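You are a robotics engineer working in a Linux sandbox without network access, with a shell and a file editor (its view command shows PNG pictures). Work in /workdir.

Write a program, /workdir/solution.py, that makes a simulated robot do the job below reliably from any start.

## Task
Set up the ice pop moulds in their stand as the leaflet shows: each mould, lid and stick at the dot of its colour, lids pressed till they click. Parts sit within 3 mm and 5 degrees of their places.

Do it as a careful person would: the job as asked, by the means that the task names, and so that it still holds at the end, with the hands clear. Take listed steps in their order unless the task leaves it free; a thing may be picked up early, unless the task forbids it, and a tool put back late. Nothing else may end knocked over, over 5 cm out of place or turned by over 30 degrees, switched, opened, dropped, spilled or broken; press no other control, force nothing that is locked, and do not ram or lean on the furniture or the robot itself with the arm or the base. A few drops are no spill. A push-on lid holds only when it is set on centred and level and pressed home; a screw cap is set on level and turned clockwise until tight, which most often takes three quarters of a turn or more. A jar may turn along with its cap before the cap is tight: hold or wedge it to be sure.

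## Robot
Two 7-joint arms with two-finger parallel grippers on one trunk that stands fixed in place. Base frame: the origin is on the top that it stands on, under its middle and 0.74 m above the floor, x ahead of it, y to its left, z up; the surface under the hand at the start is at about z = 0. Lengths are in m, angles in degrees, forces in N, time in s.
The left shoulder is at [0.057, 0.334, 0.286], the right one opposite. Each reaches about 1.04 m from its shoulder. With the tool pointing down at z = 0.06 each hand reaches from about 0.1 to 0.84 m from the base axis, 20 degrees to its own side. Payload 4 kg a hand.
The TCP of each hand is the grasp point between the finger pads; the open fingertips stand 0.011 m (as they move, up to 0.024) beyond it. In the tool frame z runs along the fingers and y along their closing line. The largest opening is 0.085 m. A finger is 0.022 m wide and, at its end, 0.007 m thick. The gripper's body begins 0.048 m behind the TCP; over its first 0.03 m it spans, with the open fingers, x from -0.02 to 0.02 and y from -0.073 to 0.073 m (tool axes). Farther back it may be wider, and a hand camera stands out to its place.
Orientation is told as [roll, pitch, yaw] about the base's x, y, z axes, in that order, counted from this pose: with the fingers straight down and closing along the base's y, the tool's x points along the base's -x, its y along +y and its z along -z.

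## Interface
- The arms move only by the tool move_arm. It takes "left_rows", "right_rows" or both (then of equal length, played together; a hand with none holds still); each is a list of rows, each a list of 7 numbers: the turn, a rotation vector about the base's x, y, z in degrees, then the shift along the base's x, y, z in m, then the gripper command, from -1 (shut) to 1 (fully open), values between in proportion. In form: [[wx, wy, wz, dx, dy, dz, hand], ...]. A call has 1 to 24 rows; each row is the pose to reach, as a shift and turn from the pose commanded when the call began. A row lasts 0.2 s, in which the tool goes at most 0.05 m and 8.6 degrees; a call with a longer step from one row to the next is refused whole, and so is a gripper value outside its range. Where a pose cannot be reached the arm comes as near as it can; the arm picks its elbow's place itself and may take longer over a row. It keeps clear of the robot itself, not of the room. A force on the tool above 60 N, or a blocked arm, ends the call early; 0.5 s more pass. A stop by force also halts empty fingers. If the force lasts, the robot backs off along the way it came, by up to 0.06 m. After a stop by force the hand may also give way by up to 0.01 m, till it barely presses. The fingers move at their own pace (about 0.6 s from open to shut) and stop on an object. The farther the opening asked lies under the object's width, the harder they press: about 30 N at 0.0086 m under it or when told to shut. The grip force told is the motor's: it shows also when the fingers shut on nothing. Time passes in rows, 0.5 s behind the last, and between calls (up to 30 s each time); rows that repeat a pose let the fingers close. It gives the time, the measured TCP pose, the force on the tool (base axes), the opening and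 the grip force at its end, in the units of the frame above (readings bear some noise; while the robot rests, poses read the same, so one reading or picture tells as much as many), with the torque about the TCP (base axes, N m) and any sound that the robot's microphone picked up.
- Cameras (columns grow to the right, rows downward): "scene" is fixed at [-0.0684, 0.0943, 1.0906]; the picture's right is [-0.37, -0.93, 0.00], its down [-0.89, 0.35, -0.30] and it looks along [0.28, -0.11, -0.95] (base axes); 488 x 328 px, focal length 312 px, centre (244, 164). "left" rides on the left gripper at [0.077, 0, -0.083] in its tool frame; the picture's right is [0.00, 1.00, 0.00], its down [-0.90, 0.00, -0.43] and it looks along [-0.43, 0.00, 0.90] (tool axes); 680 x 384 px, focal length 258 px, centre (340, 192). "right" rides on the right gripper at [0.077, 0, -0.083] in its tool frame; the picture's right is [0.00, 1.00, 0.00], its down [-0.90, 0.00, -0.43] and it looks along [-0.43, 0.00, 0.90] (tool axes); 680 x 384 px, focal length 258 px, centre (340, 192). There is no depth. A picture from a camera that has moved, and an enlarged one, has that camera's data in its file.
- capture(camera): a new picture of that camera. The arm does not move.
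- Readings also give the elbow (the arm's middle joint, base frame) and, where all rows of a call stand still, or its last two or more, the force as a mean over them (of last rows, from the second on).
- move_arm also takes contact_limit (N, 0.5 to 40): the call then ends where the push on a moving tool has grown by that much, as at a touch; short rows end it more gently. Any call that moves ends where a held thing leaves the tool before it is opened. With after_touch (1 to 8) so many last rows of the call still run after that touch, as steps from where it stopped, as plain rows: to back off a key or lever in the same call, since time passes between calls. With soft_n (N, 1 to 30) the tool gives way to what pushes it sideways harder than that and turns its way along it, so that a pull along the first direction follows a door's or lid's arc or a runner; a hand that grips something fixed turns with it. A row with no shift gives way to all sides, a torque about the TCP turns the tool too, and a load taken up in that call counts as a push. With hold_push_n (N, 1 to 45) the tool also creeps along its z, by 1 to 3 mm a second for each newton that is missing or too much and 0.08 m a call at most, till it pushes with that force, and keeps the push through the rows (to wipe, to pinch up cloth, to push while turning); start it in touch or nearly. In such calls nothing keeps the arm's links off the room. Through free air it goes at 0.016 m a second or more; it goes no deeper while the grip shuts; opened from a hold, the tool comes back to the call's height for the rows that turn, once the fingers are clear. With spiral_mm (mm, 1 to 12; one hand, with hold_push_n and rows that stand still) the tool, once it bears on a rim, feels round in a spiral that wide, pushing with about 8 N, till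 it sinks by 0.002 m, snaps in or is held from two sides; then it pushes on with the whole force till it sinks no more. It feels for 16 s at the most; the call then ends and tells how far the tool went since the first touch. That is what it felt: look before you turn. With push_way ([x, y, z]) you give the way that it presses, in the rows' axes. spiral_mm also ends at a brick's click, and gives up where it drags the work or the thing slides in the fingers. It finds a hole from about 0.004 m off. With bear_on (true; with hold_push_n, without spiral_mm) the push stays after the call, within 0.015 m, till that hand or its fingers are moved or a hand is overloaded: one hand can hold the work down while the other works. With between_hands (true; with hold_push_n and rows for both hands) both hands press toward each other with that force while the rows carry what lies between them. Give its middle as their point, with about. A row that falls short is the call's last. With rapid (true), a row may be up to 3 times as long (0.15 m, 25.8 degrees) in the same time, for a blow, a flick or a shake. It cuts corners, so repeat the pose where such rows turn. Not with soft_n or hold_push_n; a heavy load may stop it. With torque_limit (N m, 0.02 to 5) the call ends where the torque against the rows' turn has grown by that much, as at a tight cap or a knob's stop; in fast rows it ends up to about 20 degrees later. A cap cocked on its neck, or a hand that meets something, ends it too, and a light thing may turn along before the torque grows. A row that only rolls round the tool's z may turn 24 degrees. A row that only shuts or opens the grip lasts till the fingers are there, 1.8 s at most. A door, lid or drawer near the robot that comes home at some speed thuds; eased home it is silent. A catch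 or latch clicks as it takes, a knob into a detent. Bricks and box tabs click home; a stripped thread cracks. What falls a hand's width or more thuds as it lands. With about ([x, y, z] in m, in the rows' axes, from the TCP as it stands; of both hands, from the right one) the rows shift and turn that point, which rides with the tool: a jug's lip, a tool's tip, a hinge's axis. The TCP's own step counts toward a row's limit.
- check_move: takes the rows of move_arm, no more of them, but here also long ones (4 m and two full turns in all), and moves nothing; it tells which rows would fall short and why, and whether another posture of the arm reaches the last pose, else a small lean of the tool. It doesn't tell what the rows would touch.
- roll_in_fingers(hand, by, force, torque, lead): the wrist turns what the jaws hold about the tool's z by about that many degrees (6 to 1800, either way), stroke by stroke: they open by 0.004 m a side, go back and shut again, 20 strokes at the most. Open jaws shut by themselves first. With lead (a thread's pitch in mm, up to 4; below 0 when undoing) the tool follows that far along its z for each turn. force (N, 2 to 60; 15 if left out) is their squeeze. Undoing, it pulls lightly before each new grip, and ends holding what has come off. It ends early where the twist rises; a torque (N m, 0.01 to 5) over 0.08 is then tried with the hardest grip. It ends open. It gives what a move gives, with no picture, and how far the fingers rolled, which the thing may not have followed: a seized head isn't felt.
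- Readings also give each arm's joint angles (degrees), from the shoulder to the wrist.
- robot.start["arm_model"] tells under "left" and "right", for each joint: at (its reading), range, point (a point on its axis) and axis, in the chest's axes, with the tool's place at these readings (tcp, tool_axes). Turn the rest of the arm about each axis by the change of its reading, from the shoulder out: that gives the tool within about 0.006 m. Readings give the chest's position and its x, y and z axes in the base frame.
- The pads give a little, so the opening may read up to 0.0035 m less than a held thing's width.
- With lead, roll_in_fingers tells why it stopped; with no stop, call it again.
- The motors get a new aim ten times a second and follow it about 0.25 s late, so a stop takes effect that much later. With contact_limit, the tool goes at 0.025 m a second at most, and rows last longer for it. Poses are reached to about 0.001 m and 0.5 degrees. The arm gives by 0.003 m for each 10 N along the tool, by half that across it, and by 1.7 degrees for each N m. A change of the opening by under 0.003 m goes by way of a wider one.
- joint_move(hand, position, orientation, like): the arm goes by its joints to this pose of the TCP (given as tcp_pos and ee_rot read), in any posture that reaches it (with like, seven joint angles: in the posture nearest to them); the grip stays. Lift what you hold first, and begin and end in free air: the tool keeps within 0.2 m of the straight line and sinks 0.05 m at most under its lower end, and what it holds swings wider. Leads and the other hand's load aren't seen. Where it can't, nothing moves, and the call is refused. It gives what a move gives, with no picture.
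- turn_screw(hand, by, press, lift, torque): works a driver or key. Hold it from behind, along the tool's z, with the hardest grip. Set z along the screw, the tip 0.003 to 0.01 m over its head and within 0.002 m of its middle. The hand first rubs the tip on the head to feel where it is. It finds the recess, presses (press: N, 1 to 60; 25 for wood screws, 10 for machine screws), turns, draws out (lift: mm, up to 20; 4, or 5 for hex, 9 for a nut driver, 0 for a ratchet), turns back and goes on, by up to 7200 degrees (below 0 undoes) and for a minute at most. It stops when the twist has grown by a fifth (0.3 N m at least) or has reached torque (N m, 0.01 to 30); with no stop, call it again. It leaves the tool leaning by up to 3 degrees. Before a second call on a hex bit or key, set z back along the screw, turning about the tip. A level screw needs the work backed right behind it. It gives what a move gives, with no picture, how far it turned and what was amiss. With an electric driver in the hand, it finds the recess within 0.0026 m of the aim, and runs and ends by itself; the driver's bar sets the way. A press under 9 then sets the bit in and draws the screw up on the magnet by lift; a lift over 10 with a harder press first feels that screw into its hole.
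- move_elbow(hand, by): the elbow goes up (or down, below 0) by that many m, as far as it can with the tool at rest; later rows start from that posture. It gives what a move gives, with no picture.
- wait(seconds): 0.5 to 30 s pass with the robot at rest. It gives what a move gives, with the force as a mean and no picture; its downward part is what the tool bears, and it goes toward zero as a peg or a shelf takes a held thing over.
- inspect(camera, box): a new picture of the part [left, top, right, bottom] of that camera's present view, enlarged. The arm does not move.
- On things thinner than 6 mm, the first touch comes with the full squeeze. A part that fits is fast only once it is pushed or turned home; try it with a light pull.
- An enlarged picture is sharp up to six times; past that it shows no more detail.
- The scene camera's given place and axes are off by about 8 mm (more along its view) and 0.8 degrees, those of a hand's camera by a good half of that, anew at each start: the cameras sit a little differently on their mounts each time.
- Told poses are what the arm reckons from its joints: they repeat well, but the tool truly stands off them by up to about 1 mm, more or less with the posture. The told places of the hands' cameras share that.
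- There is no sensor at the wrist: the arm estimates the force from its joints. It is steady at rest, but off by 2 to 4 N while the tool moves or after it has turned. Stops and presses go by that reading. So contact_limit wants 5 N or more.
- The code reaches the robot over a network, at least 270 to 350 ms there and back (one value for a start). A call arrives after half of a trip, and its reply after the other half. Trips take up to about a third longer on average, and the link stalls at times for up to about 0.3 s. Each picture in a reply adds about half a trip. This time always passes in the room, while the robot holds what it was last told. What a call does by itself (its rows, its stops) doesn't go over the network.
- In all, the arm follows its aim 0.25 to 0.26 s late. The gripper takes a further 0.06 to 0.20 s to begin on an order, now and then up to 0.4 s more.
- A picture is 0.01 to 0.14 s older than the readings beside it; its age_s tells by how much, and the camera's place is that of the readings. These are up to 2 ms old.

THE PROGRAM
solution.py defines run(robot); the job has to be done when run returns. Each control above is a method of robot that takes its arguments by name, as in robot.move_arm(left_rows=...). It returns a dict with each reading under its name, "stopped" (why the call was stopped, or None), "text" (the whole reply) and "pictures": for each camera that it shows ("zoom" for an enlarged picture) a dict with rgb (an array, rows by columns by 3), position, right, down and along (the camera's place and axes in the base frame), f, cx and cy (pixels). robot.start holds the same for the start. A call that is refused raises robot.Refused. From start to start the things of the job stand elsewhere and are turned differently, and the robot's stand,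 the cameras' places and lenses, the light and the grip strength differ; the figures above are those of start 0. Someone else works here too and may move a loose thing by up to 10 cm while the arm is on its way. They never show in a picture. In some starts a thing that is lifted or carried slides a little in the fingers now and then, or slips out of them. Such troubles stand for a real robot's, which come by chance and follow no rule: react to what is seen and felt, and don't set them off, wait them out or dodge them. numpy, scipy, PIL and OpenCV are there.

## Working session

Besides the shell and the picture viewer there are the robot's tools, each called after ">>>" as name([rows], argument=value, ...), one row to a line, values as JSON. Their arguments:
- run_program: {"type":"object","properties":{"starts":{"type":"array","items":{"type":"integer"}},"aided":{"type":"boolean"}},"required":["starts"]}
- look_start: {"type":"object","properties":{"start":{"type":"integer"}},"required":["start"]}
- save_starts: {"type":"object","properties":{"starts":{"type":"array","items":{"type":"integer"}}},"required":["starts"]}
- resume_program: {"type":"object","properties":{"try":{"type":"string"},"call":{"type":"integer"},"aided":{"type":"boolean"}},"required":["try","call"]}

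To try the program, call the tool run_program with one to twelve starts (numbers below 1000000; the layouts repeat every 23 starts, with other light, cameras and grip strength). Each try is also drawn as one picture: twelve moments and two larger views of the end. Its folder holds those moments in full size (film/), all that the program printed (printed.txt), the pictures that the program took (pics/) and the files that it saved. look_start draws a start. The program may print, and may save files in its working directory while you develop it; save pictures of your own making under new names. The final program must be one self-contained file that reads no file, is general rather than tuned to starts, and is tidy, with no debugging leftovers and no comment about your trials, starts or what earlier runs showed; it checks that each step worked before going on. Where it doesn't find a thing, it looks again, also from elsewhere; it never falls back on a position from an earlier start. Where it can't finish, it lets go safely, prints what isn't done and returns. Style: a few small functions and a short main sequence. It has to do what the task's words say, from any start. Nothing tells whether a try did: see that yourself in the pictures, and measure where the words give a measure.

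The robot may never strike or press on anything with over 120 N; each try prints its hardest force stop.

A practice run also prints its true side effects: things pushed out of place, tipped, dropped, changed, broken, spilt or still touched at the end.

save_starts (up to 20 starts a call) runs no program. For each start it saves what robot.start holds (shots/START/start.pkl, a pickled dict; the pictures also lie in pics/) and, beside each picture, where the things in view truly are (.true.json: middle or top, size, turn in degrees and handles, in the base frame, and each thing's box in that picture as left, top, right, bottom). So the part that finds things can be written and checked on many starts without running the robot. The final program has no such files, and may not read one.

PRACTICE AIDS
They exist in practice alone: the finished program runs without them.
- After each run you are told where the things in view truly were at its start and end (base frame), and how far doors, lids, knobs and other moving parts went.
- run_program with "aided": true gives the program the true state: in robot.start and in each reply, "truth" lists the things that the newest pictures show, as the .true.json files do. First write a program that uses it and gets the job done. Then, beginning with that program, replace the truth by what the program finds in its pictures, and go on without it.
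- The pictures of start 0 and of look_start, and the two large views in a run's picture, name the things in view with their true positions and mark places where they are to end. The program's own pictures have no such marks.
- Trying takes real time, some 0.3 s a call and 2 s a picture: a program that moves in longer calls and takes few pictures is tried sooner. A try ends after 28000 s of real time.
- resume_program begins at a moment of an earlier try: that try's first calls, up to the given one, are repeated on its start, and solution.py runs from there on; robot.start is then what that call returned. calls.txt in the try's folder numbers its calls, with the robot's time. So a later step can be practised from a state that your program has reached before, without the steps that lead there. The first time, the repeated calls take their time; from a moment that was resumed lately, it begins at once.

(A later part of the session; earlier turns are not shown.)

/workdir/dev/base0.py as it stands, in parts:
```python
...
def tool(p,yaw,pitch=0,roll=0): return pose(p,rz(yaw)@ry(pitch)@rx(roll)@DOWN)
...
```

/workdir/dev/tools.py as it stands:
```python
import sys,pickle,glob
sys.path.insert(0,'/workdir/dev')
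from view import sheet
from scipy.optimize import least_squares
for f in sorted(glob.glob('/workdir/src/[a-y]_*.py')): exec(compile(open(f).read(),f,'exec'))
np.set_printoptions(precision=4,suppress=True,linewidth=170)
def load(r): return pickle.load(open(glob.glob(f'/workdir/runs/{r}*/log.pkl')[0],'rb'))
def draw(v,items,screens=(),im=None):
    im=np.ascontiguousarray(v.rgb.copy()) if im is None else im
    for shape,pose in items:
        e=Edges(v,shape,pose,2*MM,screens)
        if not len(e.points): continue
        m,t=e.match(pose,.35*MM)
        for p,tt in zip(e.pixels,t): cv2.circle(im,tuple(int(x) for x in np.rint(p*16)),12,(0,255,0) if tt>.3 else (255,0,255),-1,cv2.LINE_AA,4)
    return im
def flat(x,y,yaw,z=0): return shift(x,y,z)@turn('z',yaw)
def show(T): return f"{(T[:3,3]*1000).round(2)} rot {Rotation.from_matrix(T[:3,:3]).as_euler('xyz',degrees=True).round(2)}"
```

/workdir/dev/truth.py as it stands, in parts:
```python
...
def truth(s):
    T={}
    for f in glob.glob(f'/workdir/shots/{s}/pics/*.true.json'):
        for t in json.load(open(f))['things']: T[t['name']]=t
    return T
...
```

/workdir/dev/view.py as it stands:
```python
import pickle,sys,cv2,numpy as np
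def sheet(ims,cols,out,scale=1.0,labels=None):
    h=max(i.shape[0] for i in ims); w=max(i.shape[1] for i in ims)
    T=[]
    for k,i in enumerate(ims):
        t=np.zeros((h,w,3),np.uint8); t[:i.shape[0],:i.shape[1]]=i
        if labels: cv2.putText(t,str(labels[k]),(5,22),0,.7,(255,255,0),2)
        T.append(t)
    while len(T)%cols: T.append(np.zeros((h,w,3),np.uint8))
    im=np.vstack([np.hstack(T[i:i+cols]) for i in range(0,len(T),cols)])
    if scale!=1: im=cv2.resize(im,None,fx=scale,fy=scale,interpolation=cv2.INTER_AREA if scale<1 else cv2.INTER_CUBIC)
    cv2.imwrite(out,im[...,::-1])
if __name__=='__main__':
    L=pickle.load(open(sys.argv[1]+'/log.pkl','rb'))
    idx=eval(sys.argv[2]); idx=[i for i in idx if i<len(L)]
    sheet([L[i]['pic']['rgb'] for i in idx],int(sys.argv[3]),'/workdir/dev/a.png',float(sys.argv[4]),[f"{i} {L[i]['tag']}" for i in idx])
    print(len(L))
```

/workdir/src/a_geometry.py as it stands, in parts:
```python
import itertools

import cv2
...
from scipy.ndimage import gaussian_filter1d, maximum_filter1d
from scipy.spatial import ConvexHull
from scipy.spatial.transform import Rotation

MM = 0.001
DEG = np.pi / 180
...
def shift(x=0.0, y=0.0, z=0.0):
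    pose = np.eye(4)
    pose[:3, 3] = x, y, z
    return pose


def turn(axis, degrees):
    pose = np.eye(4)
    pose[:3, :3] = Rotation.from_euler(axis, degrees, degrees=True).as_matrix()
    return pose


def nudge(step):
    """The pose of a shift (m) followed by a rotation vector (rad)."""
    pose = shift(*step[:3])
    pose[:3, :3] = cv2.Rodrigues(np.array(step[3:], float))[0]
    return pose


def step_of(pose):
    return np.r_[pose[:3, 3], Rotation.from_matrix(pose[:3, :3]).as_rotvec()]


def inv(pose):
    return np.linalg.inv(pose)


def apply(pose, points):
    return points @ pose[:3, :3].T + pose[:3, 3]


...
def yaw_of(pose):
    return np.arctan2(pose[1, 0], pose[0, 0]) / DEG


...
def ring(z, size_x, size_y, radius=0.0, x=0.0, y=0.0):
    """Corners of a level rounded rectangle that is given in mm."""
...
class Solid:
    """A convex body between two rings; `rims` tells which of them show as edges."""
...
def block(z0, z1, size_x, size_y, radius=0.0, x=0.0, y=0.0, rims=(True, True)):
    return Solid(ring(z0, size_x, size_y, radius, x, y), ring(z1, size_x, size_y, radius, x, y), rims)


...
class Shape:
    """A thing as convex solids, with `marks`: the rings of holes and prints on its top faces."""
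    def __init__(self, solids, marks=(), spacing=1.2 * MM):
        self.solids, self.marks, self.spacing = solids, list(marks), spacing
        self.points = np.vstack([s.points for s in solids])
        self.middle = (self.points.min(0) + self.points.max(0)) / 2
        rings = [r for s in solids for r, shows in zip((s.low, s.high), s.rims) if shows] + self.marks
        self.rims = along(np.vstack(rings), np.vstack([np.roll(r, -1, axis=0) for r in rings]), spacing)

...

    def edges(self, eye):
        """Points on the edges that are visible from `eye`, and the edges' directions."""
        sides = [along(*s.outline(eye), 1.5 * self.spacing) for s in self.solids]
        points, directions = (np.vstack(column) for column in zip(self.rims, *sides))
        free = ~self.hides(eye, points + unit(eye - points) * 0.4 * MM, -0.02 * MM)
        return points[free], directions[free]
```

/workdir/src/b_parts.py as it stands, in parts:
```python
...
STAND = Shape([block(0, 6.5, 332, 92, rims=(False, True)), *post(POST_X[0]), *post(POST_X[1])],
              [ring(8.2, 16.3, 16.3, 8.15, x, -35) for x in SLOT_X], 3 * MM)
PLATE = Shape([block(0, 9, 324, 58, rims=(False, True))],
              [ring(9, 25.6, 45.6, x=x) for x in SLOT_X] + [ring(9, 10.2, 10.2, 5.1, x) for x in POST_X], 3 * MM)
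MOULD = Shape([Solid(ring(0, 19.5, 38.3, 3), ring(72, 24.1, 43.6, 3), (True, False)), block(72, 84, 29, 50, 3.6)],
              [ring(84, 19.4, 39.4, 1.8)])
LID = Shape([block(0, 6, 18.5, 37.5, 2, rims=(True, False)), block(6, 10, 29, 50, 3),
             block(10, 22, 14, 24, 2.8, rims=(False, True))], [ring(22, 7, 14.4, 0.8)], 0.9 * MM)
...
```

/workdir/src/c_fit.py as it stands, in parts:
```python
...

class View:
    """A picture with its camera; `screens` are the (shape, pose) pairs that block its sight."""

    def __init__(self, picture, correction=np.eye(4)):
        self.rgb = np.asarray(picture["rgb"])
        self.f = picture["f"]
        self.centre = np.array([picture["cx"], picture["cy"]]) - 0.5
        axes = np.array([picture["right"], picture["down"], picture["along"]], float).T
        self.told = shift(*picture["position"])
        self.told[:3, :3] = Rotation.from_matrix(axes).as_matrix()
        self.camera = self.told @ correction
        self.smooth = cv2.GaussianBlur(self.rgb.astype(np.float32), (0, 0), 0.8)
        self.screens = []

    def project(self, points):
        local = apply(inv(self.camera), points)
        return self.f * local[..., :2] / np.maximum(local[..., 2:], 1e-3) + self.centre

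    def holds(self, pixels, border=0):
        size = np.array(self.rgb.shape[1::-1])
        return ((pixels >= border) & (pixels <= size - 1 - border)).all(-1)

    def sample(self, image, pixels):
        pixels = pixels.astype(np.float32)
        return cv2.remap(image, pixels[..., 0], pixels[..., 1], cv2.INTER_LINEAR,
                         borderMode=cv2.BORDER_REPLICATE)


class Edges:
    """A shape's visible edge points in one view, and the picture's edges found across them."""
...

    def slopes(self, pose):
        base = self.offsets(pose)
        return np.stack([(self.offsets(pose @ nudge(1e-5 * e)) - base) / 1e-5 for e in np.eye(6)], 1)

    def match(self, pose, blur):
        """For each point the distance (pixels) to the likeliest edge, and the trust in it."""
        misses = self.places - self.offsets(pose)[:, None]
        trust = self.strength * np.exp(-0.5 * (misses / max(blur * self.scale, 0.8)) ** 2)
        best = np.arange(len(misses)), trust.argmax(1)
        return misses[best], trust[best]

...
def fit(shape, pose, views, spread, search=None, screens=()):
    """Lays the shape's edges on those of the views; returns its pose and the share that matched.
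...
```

View /workdir/dev/b.png

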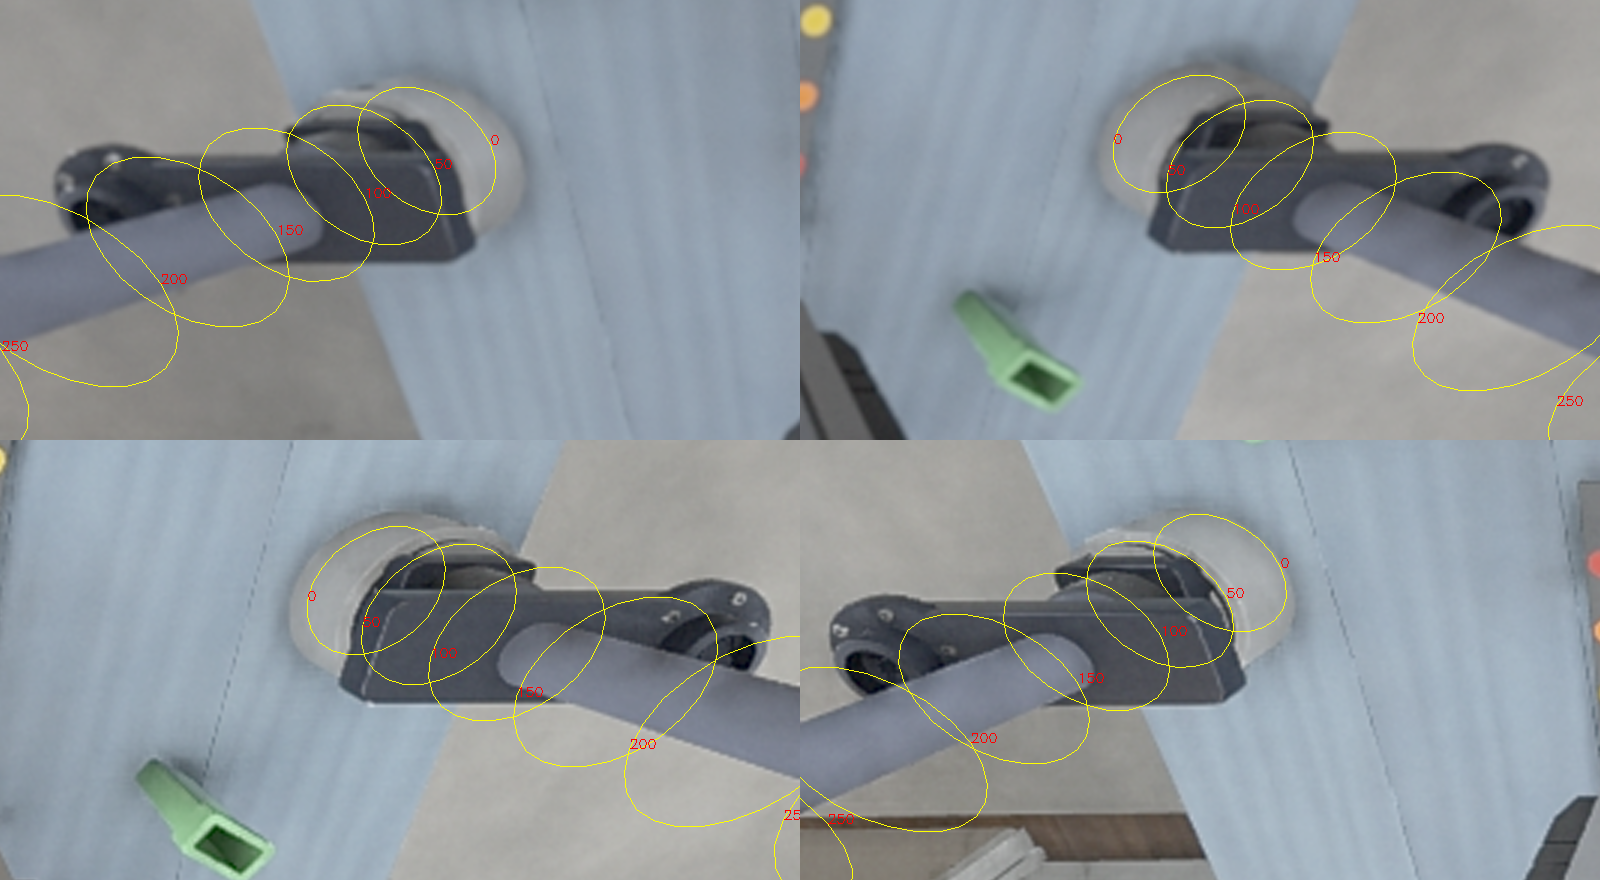

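```bash
cd /workdir && python3 - <<'E'
import re
a=open('src/a_geometry.py').read()
a=a.replace('''import itertools
''','''import functools
import itertools
''')
a=a.replace('''from scipy.spatial import ConvexHull
''','''from scipy.optimize import linear_sum_assignment
from scipy.spatial import ConvexHull
''')
a=a.replace('''    def edges(self, eye):
        """Points on the edges that are visible''','''    def distance(self, points):
        """How far the points lie outside the shape, at the least; below zero inside it."""
        return np.min([(points @ s.planes[:, :3].T + s.planes[:, 3]).max(-1) for s in self.solids], axis=0)

    def edges(self, eye):
        """Points on the edges that are visible''')
a=a.replace('''        self.middle = (self.points.min(0) + self.points.max(0)) / 2
''','''        self.middle = (self.points.min(0) + self.points.max(0)) / 2
        self.radius = np.linalg.norm(self.points - self.middle, axis=1).max()
''')
open('src/a_geometry.py','w').write(a)
b=open('src/b_parts.py').read()
b=b[:b.index('\nMOUNT')]
b+='''BLOCK = Shape([block(0, 38, 230, 45, rims=(False, True))], (), 3 * MM)
LEAFLET = Shape([Solid(ring(0, 420, 2), ring(257, 420, 2, y=148.5))], (), 8 * MM)


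# ---------------------------------------------------------------- the gripper (tool frame)

MOUNT = shift(0.0769, 0, -0.0833) @ turn("y", -25.5) @ turn("z", 90)
FULL_OPENING = 0.085


def tip_reach(opening):
    """How far the fingertips stand beyond the TCP; they swing on an arc."""
    return 0.0244 + np.sqrt(0.05715 ** 2 - (opening / 2 - 0.0065) ** 2) - 0.05715


def pads(opening):
    """The two finger pads, each a rubber layer on a plate with rounded tips."""
    solids, middle = [], tip_reach(opening) / MM - 18.75
    for side, layer in itertools.product((-1, 1), ((0, 1.55), (1.55, 6.6))):
        faces = [np.vstack([ring(side * (opening / MM / 2 + depth), 22, 37.5, radius, y=middle)[half]
                            for radius, half in ((4.4, slice(0, 6)), (0.1, slice(6, 12)))])[:, [0, 2, 1]]
                 for depth in layer]
        solids.append(Solid(*faces, (layer[0] == 0, True)))
    return Shape(solids)


@functools.lru_cache(None)
def fingers(opening_mm):
    """The fingers with their linkage, and the palm."""
    half, tip = opening_mm / 2, tip_reach(opening_mm * MM) / MM
    solids = [block(-90, -62, 40, 90)]
    for side in (-1, 1):
        solids += [block(tip - 37.5, tip, 22, 6.6, y=side * (half + 3.3)),
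                   block(tip - 37.5, tip - 6.5, 16, 6.4, y=side * (half + 9.8)),
                   block(tip - 57, tip - 35.5, 39, 33, y=side * (half + 16)),
                   Solid(ring(-66, 39, 60, y=side * 41), ring(tip - 52, 39, 34, y=side * (half + 17))),
                   block(-90, -66, 39, 40, y=side * 51)]
    return Shape(solids, (), 5 * MM)
'''
open('src/b_parts.py','w').write(b)
E
cat > dev/t1.py <<'E'
from tools import *
ims=[]
for s in (0,7,13,15):
    L=pickle.load(open(f'../runs/009_start{s}/log.pkl','rb'))
    for e in L:
        if e['tag']!='fingers': continue
        v=View(e['pic']); tool=v.told@inv(MOUNT); P=pads(e['w'])
        T,q=fit(P,tool,[v],[5,5,5,.6,.6,.6],[6,6,6,0,0,0],[(Shape(fingers(50).solids[3::5]+fingers(50).solids[4::5]),tool)][:0])
        cor=inv(v.told)@tool@inv(T)@v.told
        print(s,e['cam'],e['w'],show(cor),round(q,2))
        im=draw(v,[(P,T)])
        v.camera=v.told@cor
        ims.append(im)
        if s==0:
            w=View(L[0 if e['cam']=='left' else 5]['pic'],cor); tool=w.told@inv(MOUNT); im=np.ascontiguousarray((255*(w.rgb/255.)**.6).astype(np.uint8))
            for so in fingers(50).solids: cv2.polylines(im,[cv2.convexHull(np.rint(w.project(apply(tool,so.points))).astype(np.int32))],True,(255,255,0))
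            ims.append(im)
print(pickle.load(open('cal0.pkl','rb')).keys())
sheet(ims[:6],3,'a.png')
E
cd dev && python3 t1.py
```

```text
0 left 0.0504 [-3.27  2.23 -2.95] rot [ 0.48 -0.02  0.17] 0.91
0 right 0.0504 [-1.44 -1.54  3.66] rot [0.22 0.32 0.32] 0.9
7 left 0.0505 [-2.65 -1.11 -6.13] rot [-0.18 -0.17 -0.25] 0.67
7 right 0.05 [0.21 1.04 4.96] rot [ 0.13 -0.2   0.15] 0.83
13 left 0.0504 [ 0.5   3.67 -0.05] rot [ 0.15  0.12 -0.32] 0.88
13 right 0.0504 [-1.38  1.81 -2.3 ] rot [0.19 0.11 0.19] 0.9
15 left 0.0504 [-3.68 -0.2   5.57] rot [-0.21  0.25 -0.24] 0.88
15 right 0.05 [-5.7   3.34  6.51] rot [ 0.36 -0.56 -0.06] 0.9
dict_keys(['plate', 'stand', ('005', 0), 'right', ('005', 5), ('005', 9), ('005', 13), ('005', 18), ('005', 23), ('005', 28), ('005', 33), ('006', 0), 'left', ('006', 3), ('006', 6), ('006', 9), ('006', 12), ('006', 15), ('007', 28), ('007', 30)])
```

View /workdir/dev/a.png

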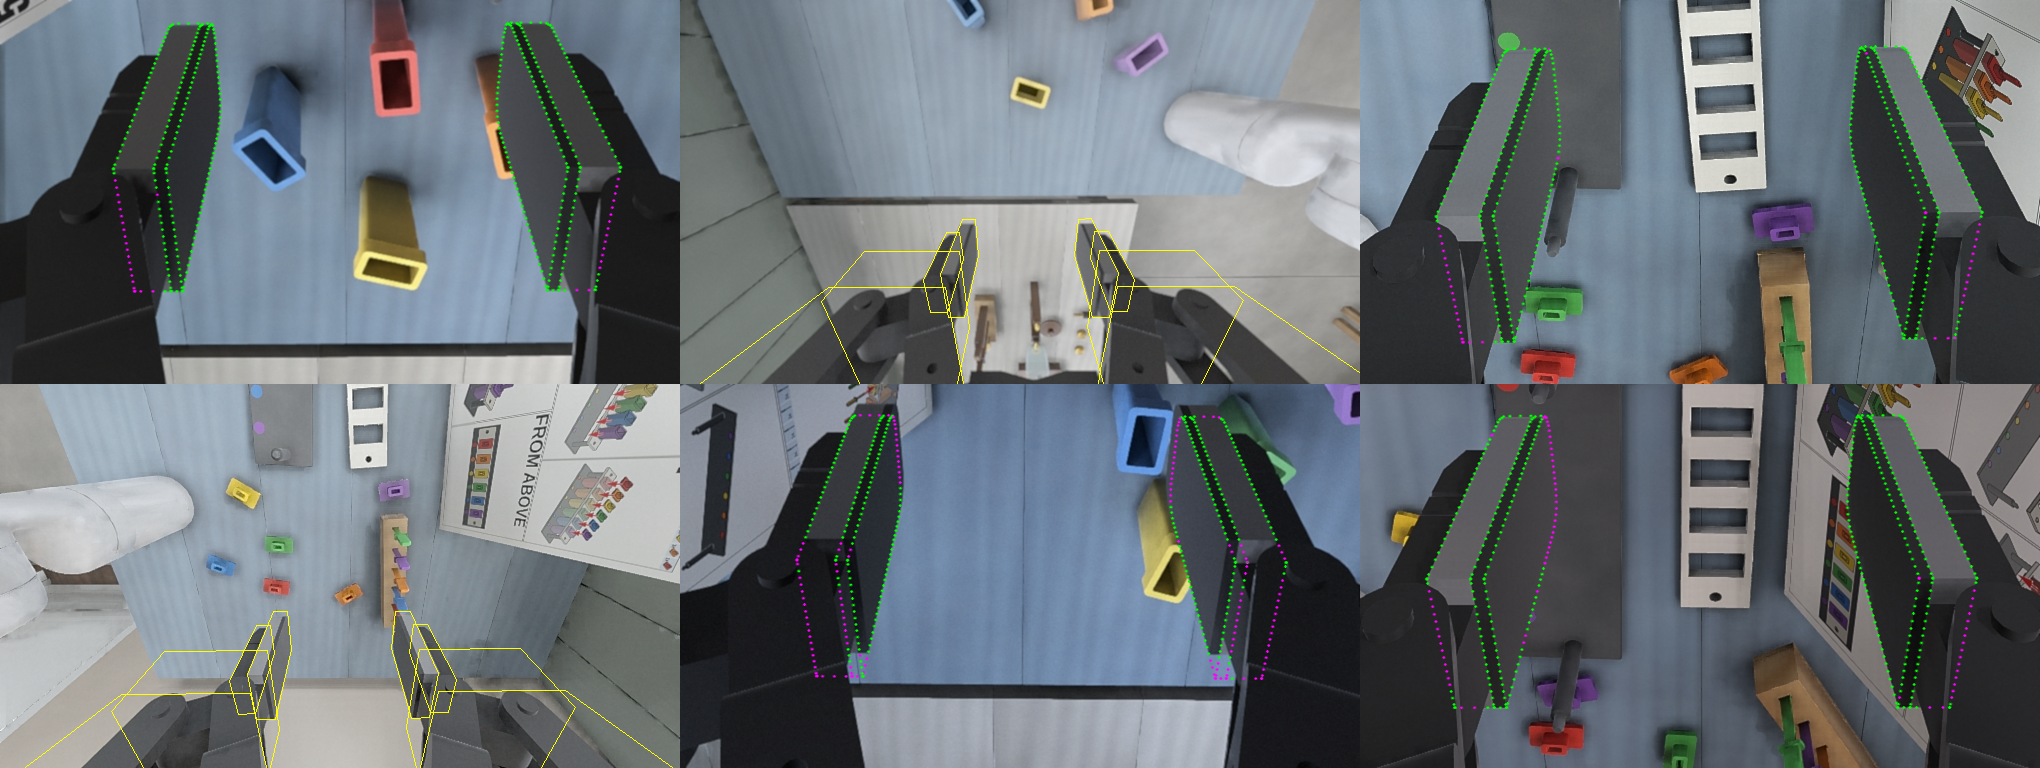

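```bash
cd /workdir && python3 - <<'E'
b=open('src/b_parts.py').read()
b=b.replace('''block(tip - 57, tip - 35.5, 39, 33, y=side * (half + 16)),
                   Solid(ring(-66, 39, 60, y=side * 41), ring(tip - 52, 39, 34, y=side * (half + 17))),''','''block(tip - 57, tip - 35.5, 28, 32, y=side * (half + 16)),
                   Solid(ring(-66, 39, 60, y=side * 41), ring(tip - 46, 39, 32, y=side * (half + 17))),''')
open('src/b_parts.py','w').write(b)
c=open('src/c_fit.py').read()
old=c[c.index('class View:'):c.index('    def project(self, points):')]
new='''LIGHT, DARK, TABLE, OTHER = range(6, 10)
HUES = [(-22, 13, 0.3), (13, 37, 0.42), (37, 75, 0.33), (85, 165, 0.27), (200, 235, 0.43), (245, 315, 0.25)]
TABLE_RGB = np.array([97.0, 112.0, 130.0])


class View:
    """A picture with its camera; `screens` are the (shape, pose) pairs that block its sight."""

    def __init__(self, picture):
        self.rgb = np.asarray(picture["rgb"])
        self.f = picture["f"]
        self.centre = np.array([picture["cx"], picture["cy"]]) - 0.5
        axes = np.array([picture["right"], picture["down"], picture["along"]], float).T
        self.told = shift(*picture["position"])
        self.told[:3, :3] = Rotation.from_matrix(axes).as_matrix()
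        self.camera, self.tool = self.told, self.told @ inv(MOUNT)
        self.smooth = cv2.GaussianBlur(self.rgb.astype(np.float32), (0, 0), 0.8)
        self.screens, self.labels = [], None

    def classify(self, balance):
        """Labels each pixel with a part's colour, or as LIGHT, DARK, TABLE or OTHER."""
        colours = cv2.GaussianBlur(self.rgb.astype(np.float32), (0, 0), 0.5) * np.float32(balance / 255)
        hue, saturation, value = cv2.split(cv2.cvtColor(colours, cv2.COLOR_RGB2HSV))
        hue = (hue + 30) % 360 - 30
        self.labels = np.full(hue.shape, OTHER, np.uint8)
        self.labels[(abs(hue - 212) < 22) & (saturation > 0.15)] = TABLE
        self.labels[(saturation < 0.15) & (value > 0.52)] = LIGHT
        self.labels[(saturation < 0.17) & (value < 0.45)] = DARK
        for label, (low, high, least) in enumerate(HUES):
            self.labels[(hue >= low) & (hue < high) & (saturation > least) & (value > 0.1)] = label

    def silhouette(self, bodies):
        """The pixels that some (shape, pose) pairs cover."""
        mask = np.zeros(self.rgb.shape[:2], np.uint8)
        for shape, pose in bodies:
            for solid in shape.solids:
                pixels = self.project(apply(pose, solid.points))
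                pixels /= np.maximum(1, np.abs(pixels).max(1, keepdims=True) / 20000)
                cv2.fillConvexPoly(mask, cv2.convexHull(np.rint(pixels * 4).astype(np.int32)), 1, shift=2)
        return mask > 0

'''
c=c.replace(old,new)
c+='''

def fit_pads(view, opening):
    """The camera's true place on the hand, as a correction to its told pose, and the share that matched."""
    shape = pads(opening)
    pose, share = max((fit(shape, view.tool @ shift(x * MM, 0, z * MM), [view], [6, 6, 6, 0.6, 0.6, 0.6],
                           [5, 10, 5, 0, 0, 0]) for x in (-7, 0, 7) for z in (-7, 0, 7)), key=lambda f: f[1])
    return inv(view.told) @ view.tool @ inv(pose) @ view.told, share


def calibrate(correction, fixed, loose, views):
    """Refines a camera's correction by things of known pose and by things that lie on the table.

    `fixed` holds (shape, pose, view) triples and `loose` (shape, pose) pairs that `views` show.
    """
    start, poses = correction, [pose for _, pose in loose]
    spread = np.array([4, 4, 4, 0.5, 0.5, 0.5] + [50, 50, 0.7, 0.1, 0.1, 10] * len(loose))
    stiffness = 1 / (spread * np.tile([MM] * 3 + [DEG] * 3, len(loose) + 1)) ** 2
    for blur in (2.5, 1.5, 1.0, 0.6, 0.4, 0.3):
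        strayed = [inv(start) @ correction] + [inv(a) @ b for (_, a), b in zip(loose, poses)]
        normal, pull = np.diag(stiffness), -stiffness * np.concatenate([step_of(s) for s in strayed])
        sights = [(*sight, 0) for sight in fixed]
        sights += [(loose[i][0], pose, view, i + 1) for i, pose in enumerate(poses) for view in views]
        for shape, pose, view, index in sights:
            view.camera = view.told @ correction
            edges = Edges(view, shape, pose, 5 * MM)
            misses, trust = edges.match(pose, (blur if index else 0.3) * MM)
            slopes = np.zeros((len(misses), len(spread)))
            slopes[:, 6 * index:6 * index + 6] = edges.slopes(pose)
            slopes[:, :6] = -edges.slopes(pose, view.camera)
            weighted = slopes.T * trust / (1.0 + (0.5 * MM * edges.scale) ** 2)
            normal, pull = normal + weighted @ slopes, pull + weighted @ misses
        steps = np.linalg.solve(normal, pull).reshape(-1, 6)
        correction = correction @ nudge(steps[0])
        poses = [pose @ nudge(step) for pose, step in zip(poses, steps[1:])]
    return correction
'''
c=c.replace('''    def slopes(self, pose):
        base = self.offsets(pose)
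        return np.stack([(self.offsets(pose @ nudge(1e-5 * e)) - base) / 1e-5 for e in np.eye(6)], 1)
''','''    def slopes(self, pose, frame=None):
        """How the offsets change as the shape moves along and about the axes of `frame` (or its own)."""
        frame, base = pose if frame is None else frame, self.offsets(pose)
        return np.stack([(self.offsets(frame @ nudge(1e-5 * e) @ inv(frame) @ pose) - base) / 1e-5
                         for e in np.eye(6)], 1)
''')
open('src/c_fit.py','w').write(c)
E
cat > src/e_search.py <<'E'


# ---------------------------------------------------------------- finding things

TABLE_AREA = (-0.06, 0.98, -0.76, 0.76)


class Thing:
    """A thing in the room; `paints` are the labels of its pixels, `pose` is None while it is not found."""

    def __init__(self, name, shape, paints):
        self.name, self.shape, self.paints = name, shape, paints
        self.pose = None

    def body(self):
        return self.shape, self.pose


def paint_shares(views, masks, xs, ys, z):
    """For each point of a level grid, the share of the views that show a paint in line with it."""
    step, total = xs[1] - xs[0], 0
    for view, mask in zip(views, masks):
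        plane = inv(view.camera)[:3] @ np.array([[0, step, xs[0]], [step, 0, ys[0]], [0, 0, z], [0, 0, 1]])
        lens = np.array([[view.f, 0, view.centre[0]], [0, view.f, view.centre[1]], [0, 0, 1]])
        total = total + cv2.warpPerspective(mask, lens @ plane, (len(ys), len(xs)),
                                            flags=cv2.INTER_LINEAR | cv2.WARP_INVERSE_MAP)
    return total[..., 0] / (total[..., 1] + 0.7)


def templates(shape, pose, levels, step):
    """Level slices of a shape about its origin: weights of +1 in all inside it, and -1 in all around it."""
    reach = int(np.abs(apply(pose, shape.points)[:, :2]).max() / step) + 4
    offsets = step * np.arange(-reach, reach + 1)
    points = np.stack(np.meshgrid(levels, offsets, offsets, indexing="ij"), -1)[..., [1, 2, 0]]
    distance = shape.distance(apply(inv(pose), points)) / step
    inside, around = np.clip(0.6 - distance, 0, 1), (distance > 1) & (distance < 3.5)
    return np.float32(inside / inside.sum() - around / around.sum())


def likely_poses(thing, views, rests, known):
    """The best few poses at which a thing would account for its paint, lying in one of the `rests`."""
    masks = []
    for view in views:
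        seen = ~view.silhouette(view.screens + known)
        hit = np.isin(view.labels, thing.paints)
        masks.append(np.float32(np.dstack([hit & seen, np.where(hit | (view.labels >= LIGHT), 1, 0.4) * seen])))
    step = max(4 * MM, thing.shape.radius / 24)
    xs, ys = np.arange(*TABLE_AREA[:2], step), np.arange(*TABLE_AREA[2:], step)
    found = []
    for rest in rests:
        heights = apply(rest, thing.shape.points)[:, 2]
        levels = heights.min() + np.ptp(heights) * np.array([0.06, 0.3, 0.5, 0.7, 0.92])
        levels = np.r_[levels, heights.max() + 3 * step]
        shares = [paint_shares(views, masks, xs, ys, z) for z in levels]
        poses = [turn("z", yaw) @ rest for yaw in np.linspace(0, 360, 2 * int(2.4 * thing.shape.radius / step),
                                                              endpoint=False)]
        scores = np.array([sum(cv2.filter2D(share, -1, kernel, borderType=cv2.BORDER_CONSTANT)
                               for share, kernel in zip(shares, templates(thing.shape, pose, levels, step)))
                           for pose in poses])
        for _ in range(3):
            k, i, j = np.unravel_index(scores.argmax(), scores.shape)
            found.append((scores[k, i, j], shift(xs[i], ys[j]) @ poses[k]))
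            scores[:, max(i - 6, 0):i + 7, max(j - 6, 0):j + 7] = -1
    return sorted(found, key=lambda entry: -entry[0])
E
cat > dev/t2.py <<'E'
from tools import *
from truth import truth
import time
def getviews(s,run='009'):
    L=pickle.load(open(glob.glob(f'../runs/{run}*_start{s}/log.pkl')[0],'rb')); out={}
    for h in ('left','right'):
        e=[e for e in L if e['tag']=='fingers' and e['cam']==h][0]; fv=View(e['pic']); cor,q=fit_pads(fv,e['w'])
        vs=[View(e['pic']) for e in L if e['tag']=='survey' and e['cam']==h]; cols=[]
        for v in vs:
            v.camera=v.told@cor; v.screens=[(fingers(50),v.tool)]
            g=np.stack(np.meshgrid(np.arange(.1,.5,.01),np.arange(-.5,.45,.01),[0]),-1).reshape(-1,3); px=v.project(g); px=px[v.holds(px)&(px[:,1]<220)]
            c=v.sample(v.smooth,px[:,None])[:,0]; cols.append(c[c[:,2]>c[:,0]*1.12])
        bal=TABLE_RGB/np.median(np.vstack(cols),0)
        for v in vs: v.classify(bal)
        out[h]=dict(views=vs,fv=fv,cor=cor,q=q,w=e['w'])
    return out
PAL=np.array([[255,0,0],[255,140,0],[255,255,0],[0,200,0],[0,60,255],[170,0,220],[255,255,255],[40,40,40],[130,160,180],[120,100,100]],np.uint8)
if __name__=='__main__':
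  ims=[]
  for s in (0,7,13,15):
    t=time.time(); D=getviews(s); print(s,[(show(d['cor']),round(d['q'],2)) for d in D.values()],time.time()-t)
    V=D['left']['views']+D['right']['views']; T=truth(s)
    ims+=[PAL[V[i].labels] for i in (1,3,5)]
    for n,sh,p in [('leaflet',LEAFLET,[LIGHT]),('slotted plate',PLATE,[LIGHT]),('mould stand',STAND,[DARK]),('block',BLOCK,[1]),('red mould',MOULD,[0]),('blue mould',MOULD,[4]),('orange lid',LID,[1]),('blue lid',LID,[4])]:
        t=time.time(); c=likely_poses(Thing(n,sh,p),V,[np.eye(4)],[])
        print('  ',n,[(round(float(a),2),(b[:2,3]*1000).round().tolist(),round(yaw_of(b))) for a,b in c],T.get(n,{}).get('centre'),T.get(n,{}).get('yaw'),round(time.time()-t,1))
  sheet(ims,3,'a.png')
E
cd dev && python3 t2.py
```

```text
0 [('[-3.27  2.23 -2.95] rot [ 0.48 -0.02  0.17]', np.float64(0.91)), ('[-1.44 -1.54  3.66] rot [0.22 0.32 0.32]', np.float64(0.9))] 1.9647417068481445
   leaflet [(0.3, [530.0, -138.0], -82), (0.28, [648.0, -127.0], 85), (0.27, [637.0, -202.0], 92)] None None 1.2
   slotted plate [(0.43, [400.0, -108.0], 95), (0.35, [400.0, -170.0], 92), (0.35, [393.0, -53.0], 95)] [0.396, -0.109, 0.005] -86.0 1.5
   mould stand [(0.45, [280.0, -102.0], 88), (0.33, [273.0, -153.0], 88), (0.33, [280.0, -50.0], 88)] [0.278, -0.103, 0.043] -93.0 2.4
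   block [(0.27, [464.0, -473.0], 95), (0.25, [464.0, -508.0], 95), (0.23, [459.0, -438.0], 95)] None None 3.2
   red mould [(0.53, [348.0, 112.0], 6), (0.29, [348.0, 140.0], 0), (0.27, [348.0, 84.0], 0)] [0.348, 0.111, 0.042] -174.0 1.9
   blue mould [(0.49, [432.0, 176.0], 30), (0.25, [428.0, 204.0], 0), (0.21, [164.0, -420.0], 60)] [0.433, 0.174, 0.042] -145.0 2.1
   orange lid [(0.62, [380.0, -508.0], 124), (0.39, [256.0, 172.0], 56), (0.29, [456.0, -496.0], 0)] [0.378, -0.505, 0.011] -59.0 1.0
   blue lid [(0.59, [136.0, -444.0], 68), (0.36, [436.0, 184.0], 0), (0.24, [244.0, -168.0], 135)] None None 1.0
7 [('[ -2.98   1.1  -10.01] rot [ 0.06  0.   -0.22]', np.float64(0.89)), ('[0.24 1.04 4.96] rot [ 0.13 -0.22  0.15]', np.float64(0.83))] 1.3072259426116943
   leaflet [(0.34, [455.0, -84.0], -88), (0.28, [455.0, -9.0], -88), (0.27, [594.0, -63.0], 88)] None None 1.1
   slotted plate [(0.42, [393.0, -149.0], 88), (0.34, [153.0, 598.0], 88), (0.33, [393.0, -211.0], 88)] [0.395, -0.147, 0.005] -91.0 1.4
   mould stand [(0.45, [273.0, -205.0], 88), (0.35, [265.0, -257.0], 88), (0.33, [273.0, -153.0], 88)] [0.272, -0.205, 0.043] -93.0 2.4
   block [(0.29, [494.0, -478.0], 117), (0.25, [479.0, -443.0], 117), (0.25, [509.0, -513.0], 114)] None None 2.9
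   red mould [(0.51, [300.0, 8.0], 12), (0.23, [300.0, -20.0], 0), (0.21, [252.0, -456.0], 72)] [0.3, 0.009, 0.042] 15.0 1.7
   blue mould [(0.52, [300.0, 92.0], 0), (0.25, [300.0, 120.0], 0), (0.24, [80.0, -452.0], 120)] [0.303, 0.093, 0.042] 174.0 1.7
   orange lid [(0.6, [272.0, -572.0], 22), (0.39, [72.0, -80.0], 90), (0.36, [448.0, -396.0], 146)] [0.275, -0.567, 0.011] 23.0 0.9
   blue lid [(0.57, [56.0, -472.0], 101), (0.33, [296.0, 100.0], 56), (0.27, [280.0, 64.0], 56)] None None 1.0
13 [('[ 0.49  3.68 -0.06] rot [ 0.16  0.12 -0.32]', np.float64(0.88)), ('[-1.38  1.85 -2.32] rot [0.22 0.11 0.19]', np.float64(0.9))] 1.1874308586120605
   leaflet [(0.35, [476.0, 205.0], -95), (0.28, [476.0, 130.0], -95), (0.26, [627.0, 195.0], 82)] None None 1.0
   slotted plate [(0.42, [393.0, 91.0], 85), (0.38, [345.0, 729.0], 0), (0.37, [290.0, 729.0], 0)] [0.389, 0.088, 0.005] -96.0 1.6
   mould stand [(0.46, [236.0, 61.0], 88), (0.35, [236.0, 113.0], 88), (0.35, [236.0, 9.0], 88)] [0.237, 0.065, 0.043] -92.0 2.3
   block [(0.28, [435.0, -275.0], 85), (0.23, [435.0, -310.0], 88), (0.22, [435.0, -241.0], 88)] None None 3.0
   red mould [(0.5, [356.0, 308.0], 66), (0.43, [248.0, -216.0], 90), (0.31, [344.0, 336.0], 0)] [0.354, 0.307, 0.042] 50.0 1.7
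   blue mould [(0.44, [384.0, 424.0], 84), (0.32, [192.0, -280.0], 84), (0.25, [372.0, 452.0], 0)] [0.381, 0.415, 0.042] 68.0 1.8
   orange lid [(0.66, [268.0, -288.0], 124), (0.33, [428.0, -256.0], 0), (0.31, [192.0, 284.0], 79)] [0.266, -0.287, 0.011] 123.0 1.3
   blue lid [(0.59, [176.0, -284.0], 68), (0.39, [380.0, 444.0], 56), (0.24, [204.0, -4.0], 112)] None None 1.3
15 [('[-3.68 -0.2   5.57] rot [-0.2   0.25 -0.24]', np.float64(0.88)), ('[-5.72  3.29  6.56] rot [ 0.33 -0.55 -0.05]', np.float64(0.9))] 1.6661536693572998
   leaflet [(0.3, [401.0, 98.0], 0), (0.25, [476.0, 109.0], 3), (0.24, [326.0, 120.0], -6)] None None 1.1
   slotted plate [(0.43, [454.0, 8.0], 0), (0.34, [393.0, 8.0], 0), (0.33, [509.0, 8.0], 0)] [0.453, 0.006, 0.005] 0.0 1.4
   mould stand [(0.47, [428.0, -205.0], -161), (0.33, [480.0, -190.0], -161), (0.32, [376.0, -220.0], -161)] [0.424, -0.205, 0.043] -161.0 2.7
   block [(0.38, [746.0, 61.0], 148), (0.3, [712.0, 81.0], 148), (0.29, [781.0, 41.0], 148)] None None 3.3
   red mould [(0.49, [220.0, -16.0], 66), (0.23, [724.0, -192.0], 96), (0.2, [192.0, 0.0], 54)] [0.222, -0.014, 0.042] -106.0 1.7
   blue mould [(0.36, [232.0, 44.0], 84), (0.18, [204.0, 32.0], 120), (0.16, [808.0, 36.0], 72)] [0.234, 0.043, 0.042] 92.0 1.9
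   orange lid [(0.61, [864.0, -104.0], 169), (0.4, [820.0, 8.0], 68), (0.39, [672.0, 108.0], 45)] [0.864, -0.104, 0.011] 171.0 1.0
   blue lid [(0.59, [816.0, -244.0], 22), (0.32, [200.0, 16.0], 56), (0.24, [840.0, 28.0], 90)] None None 1.2
```

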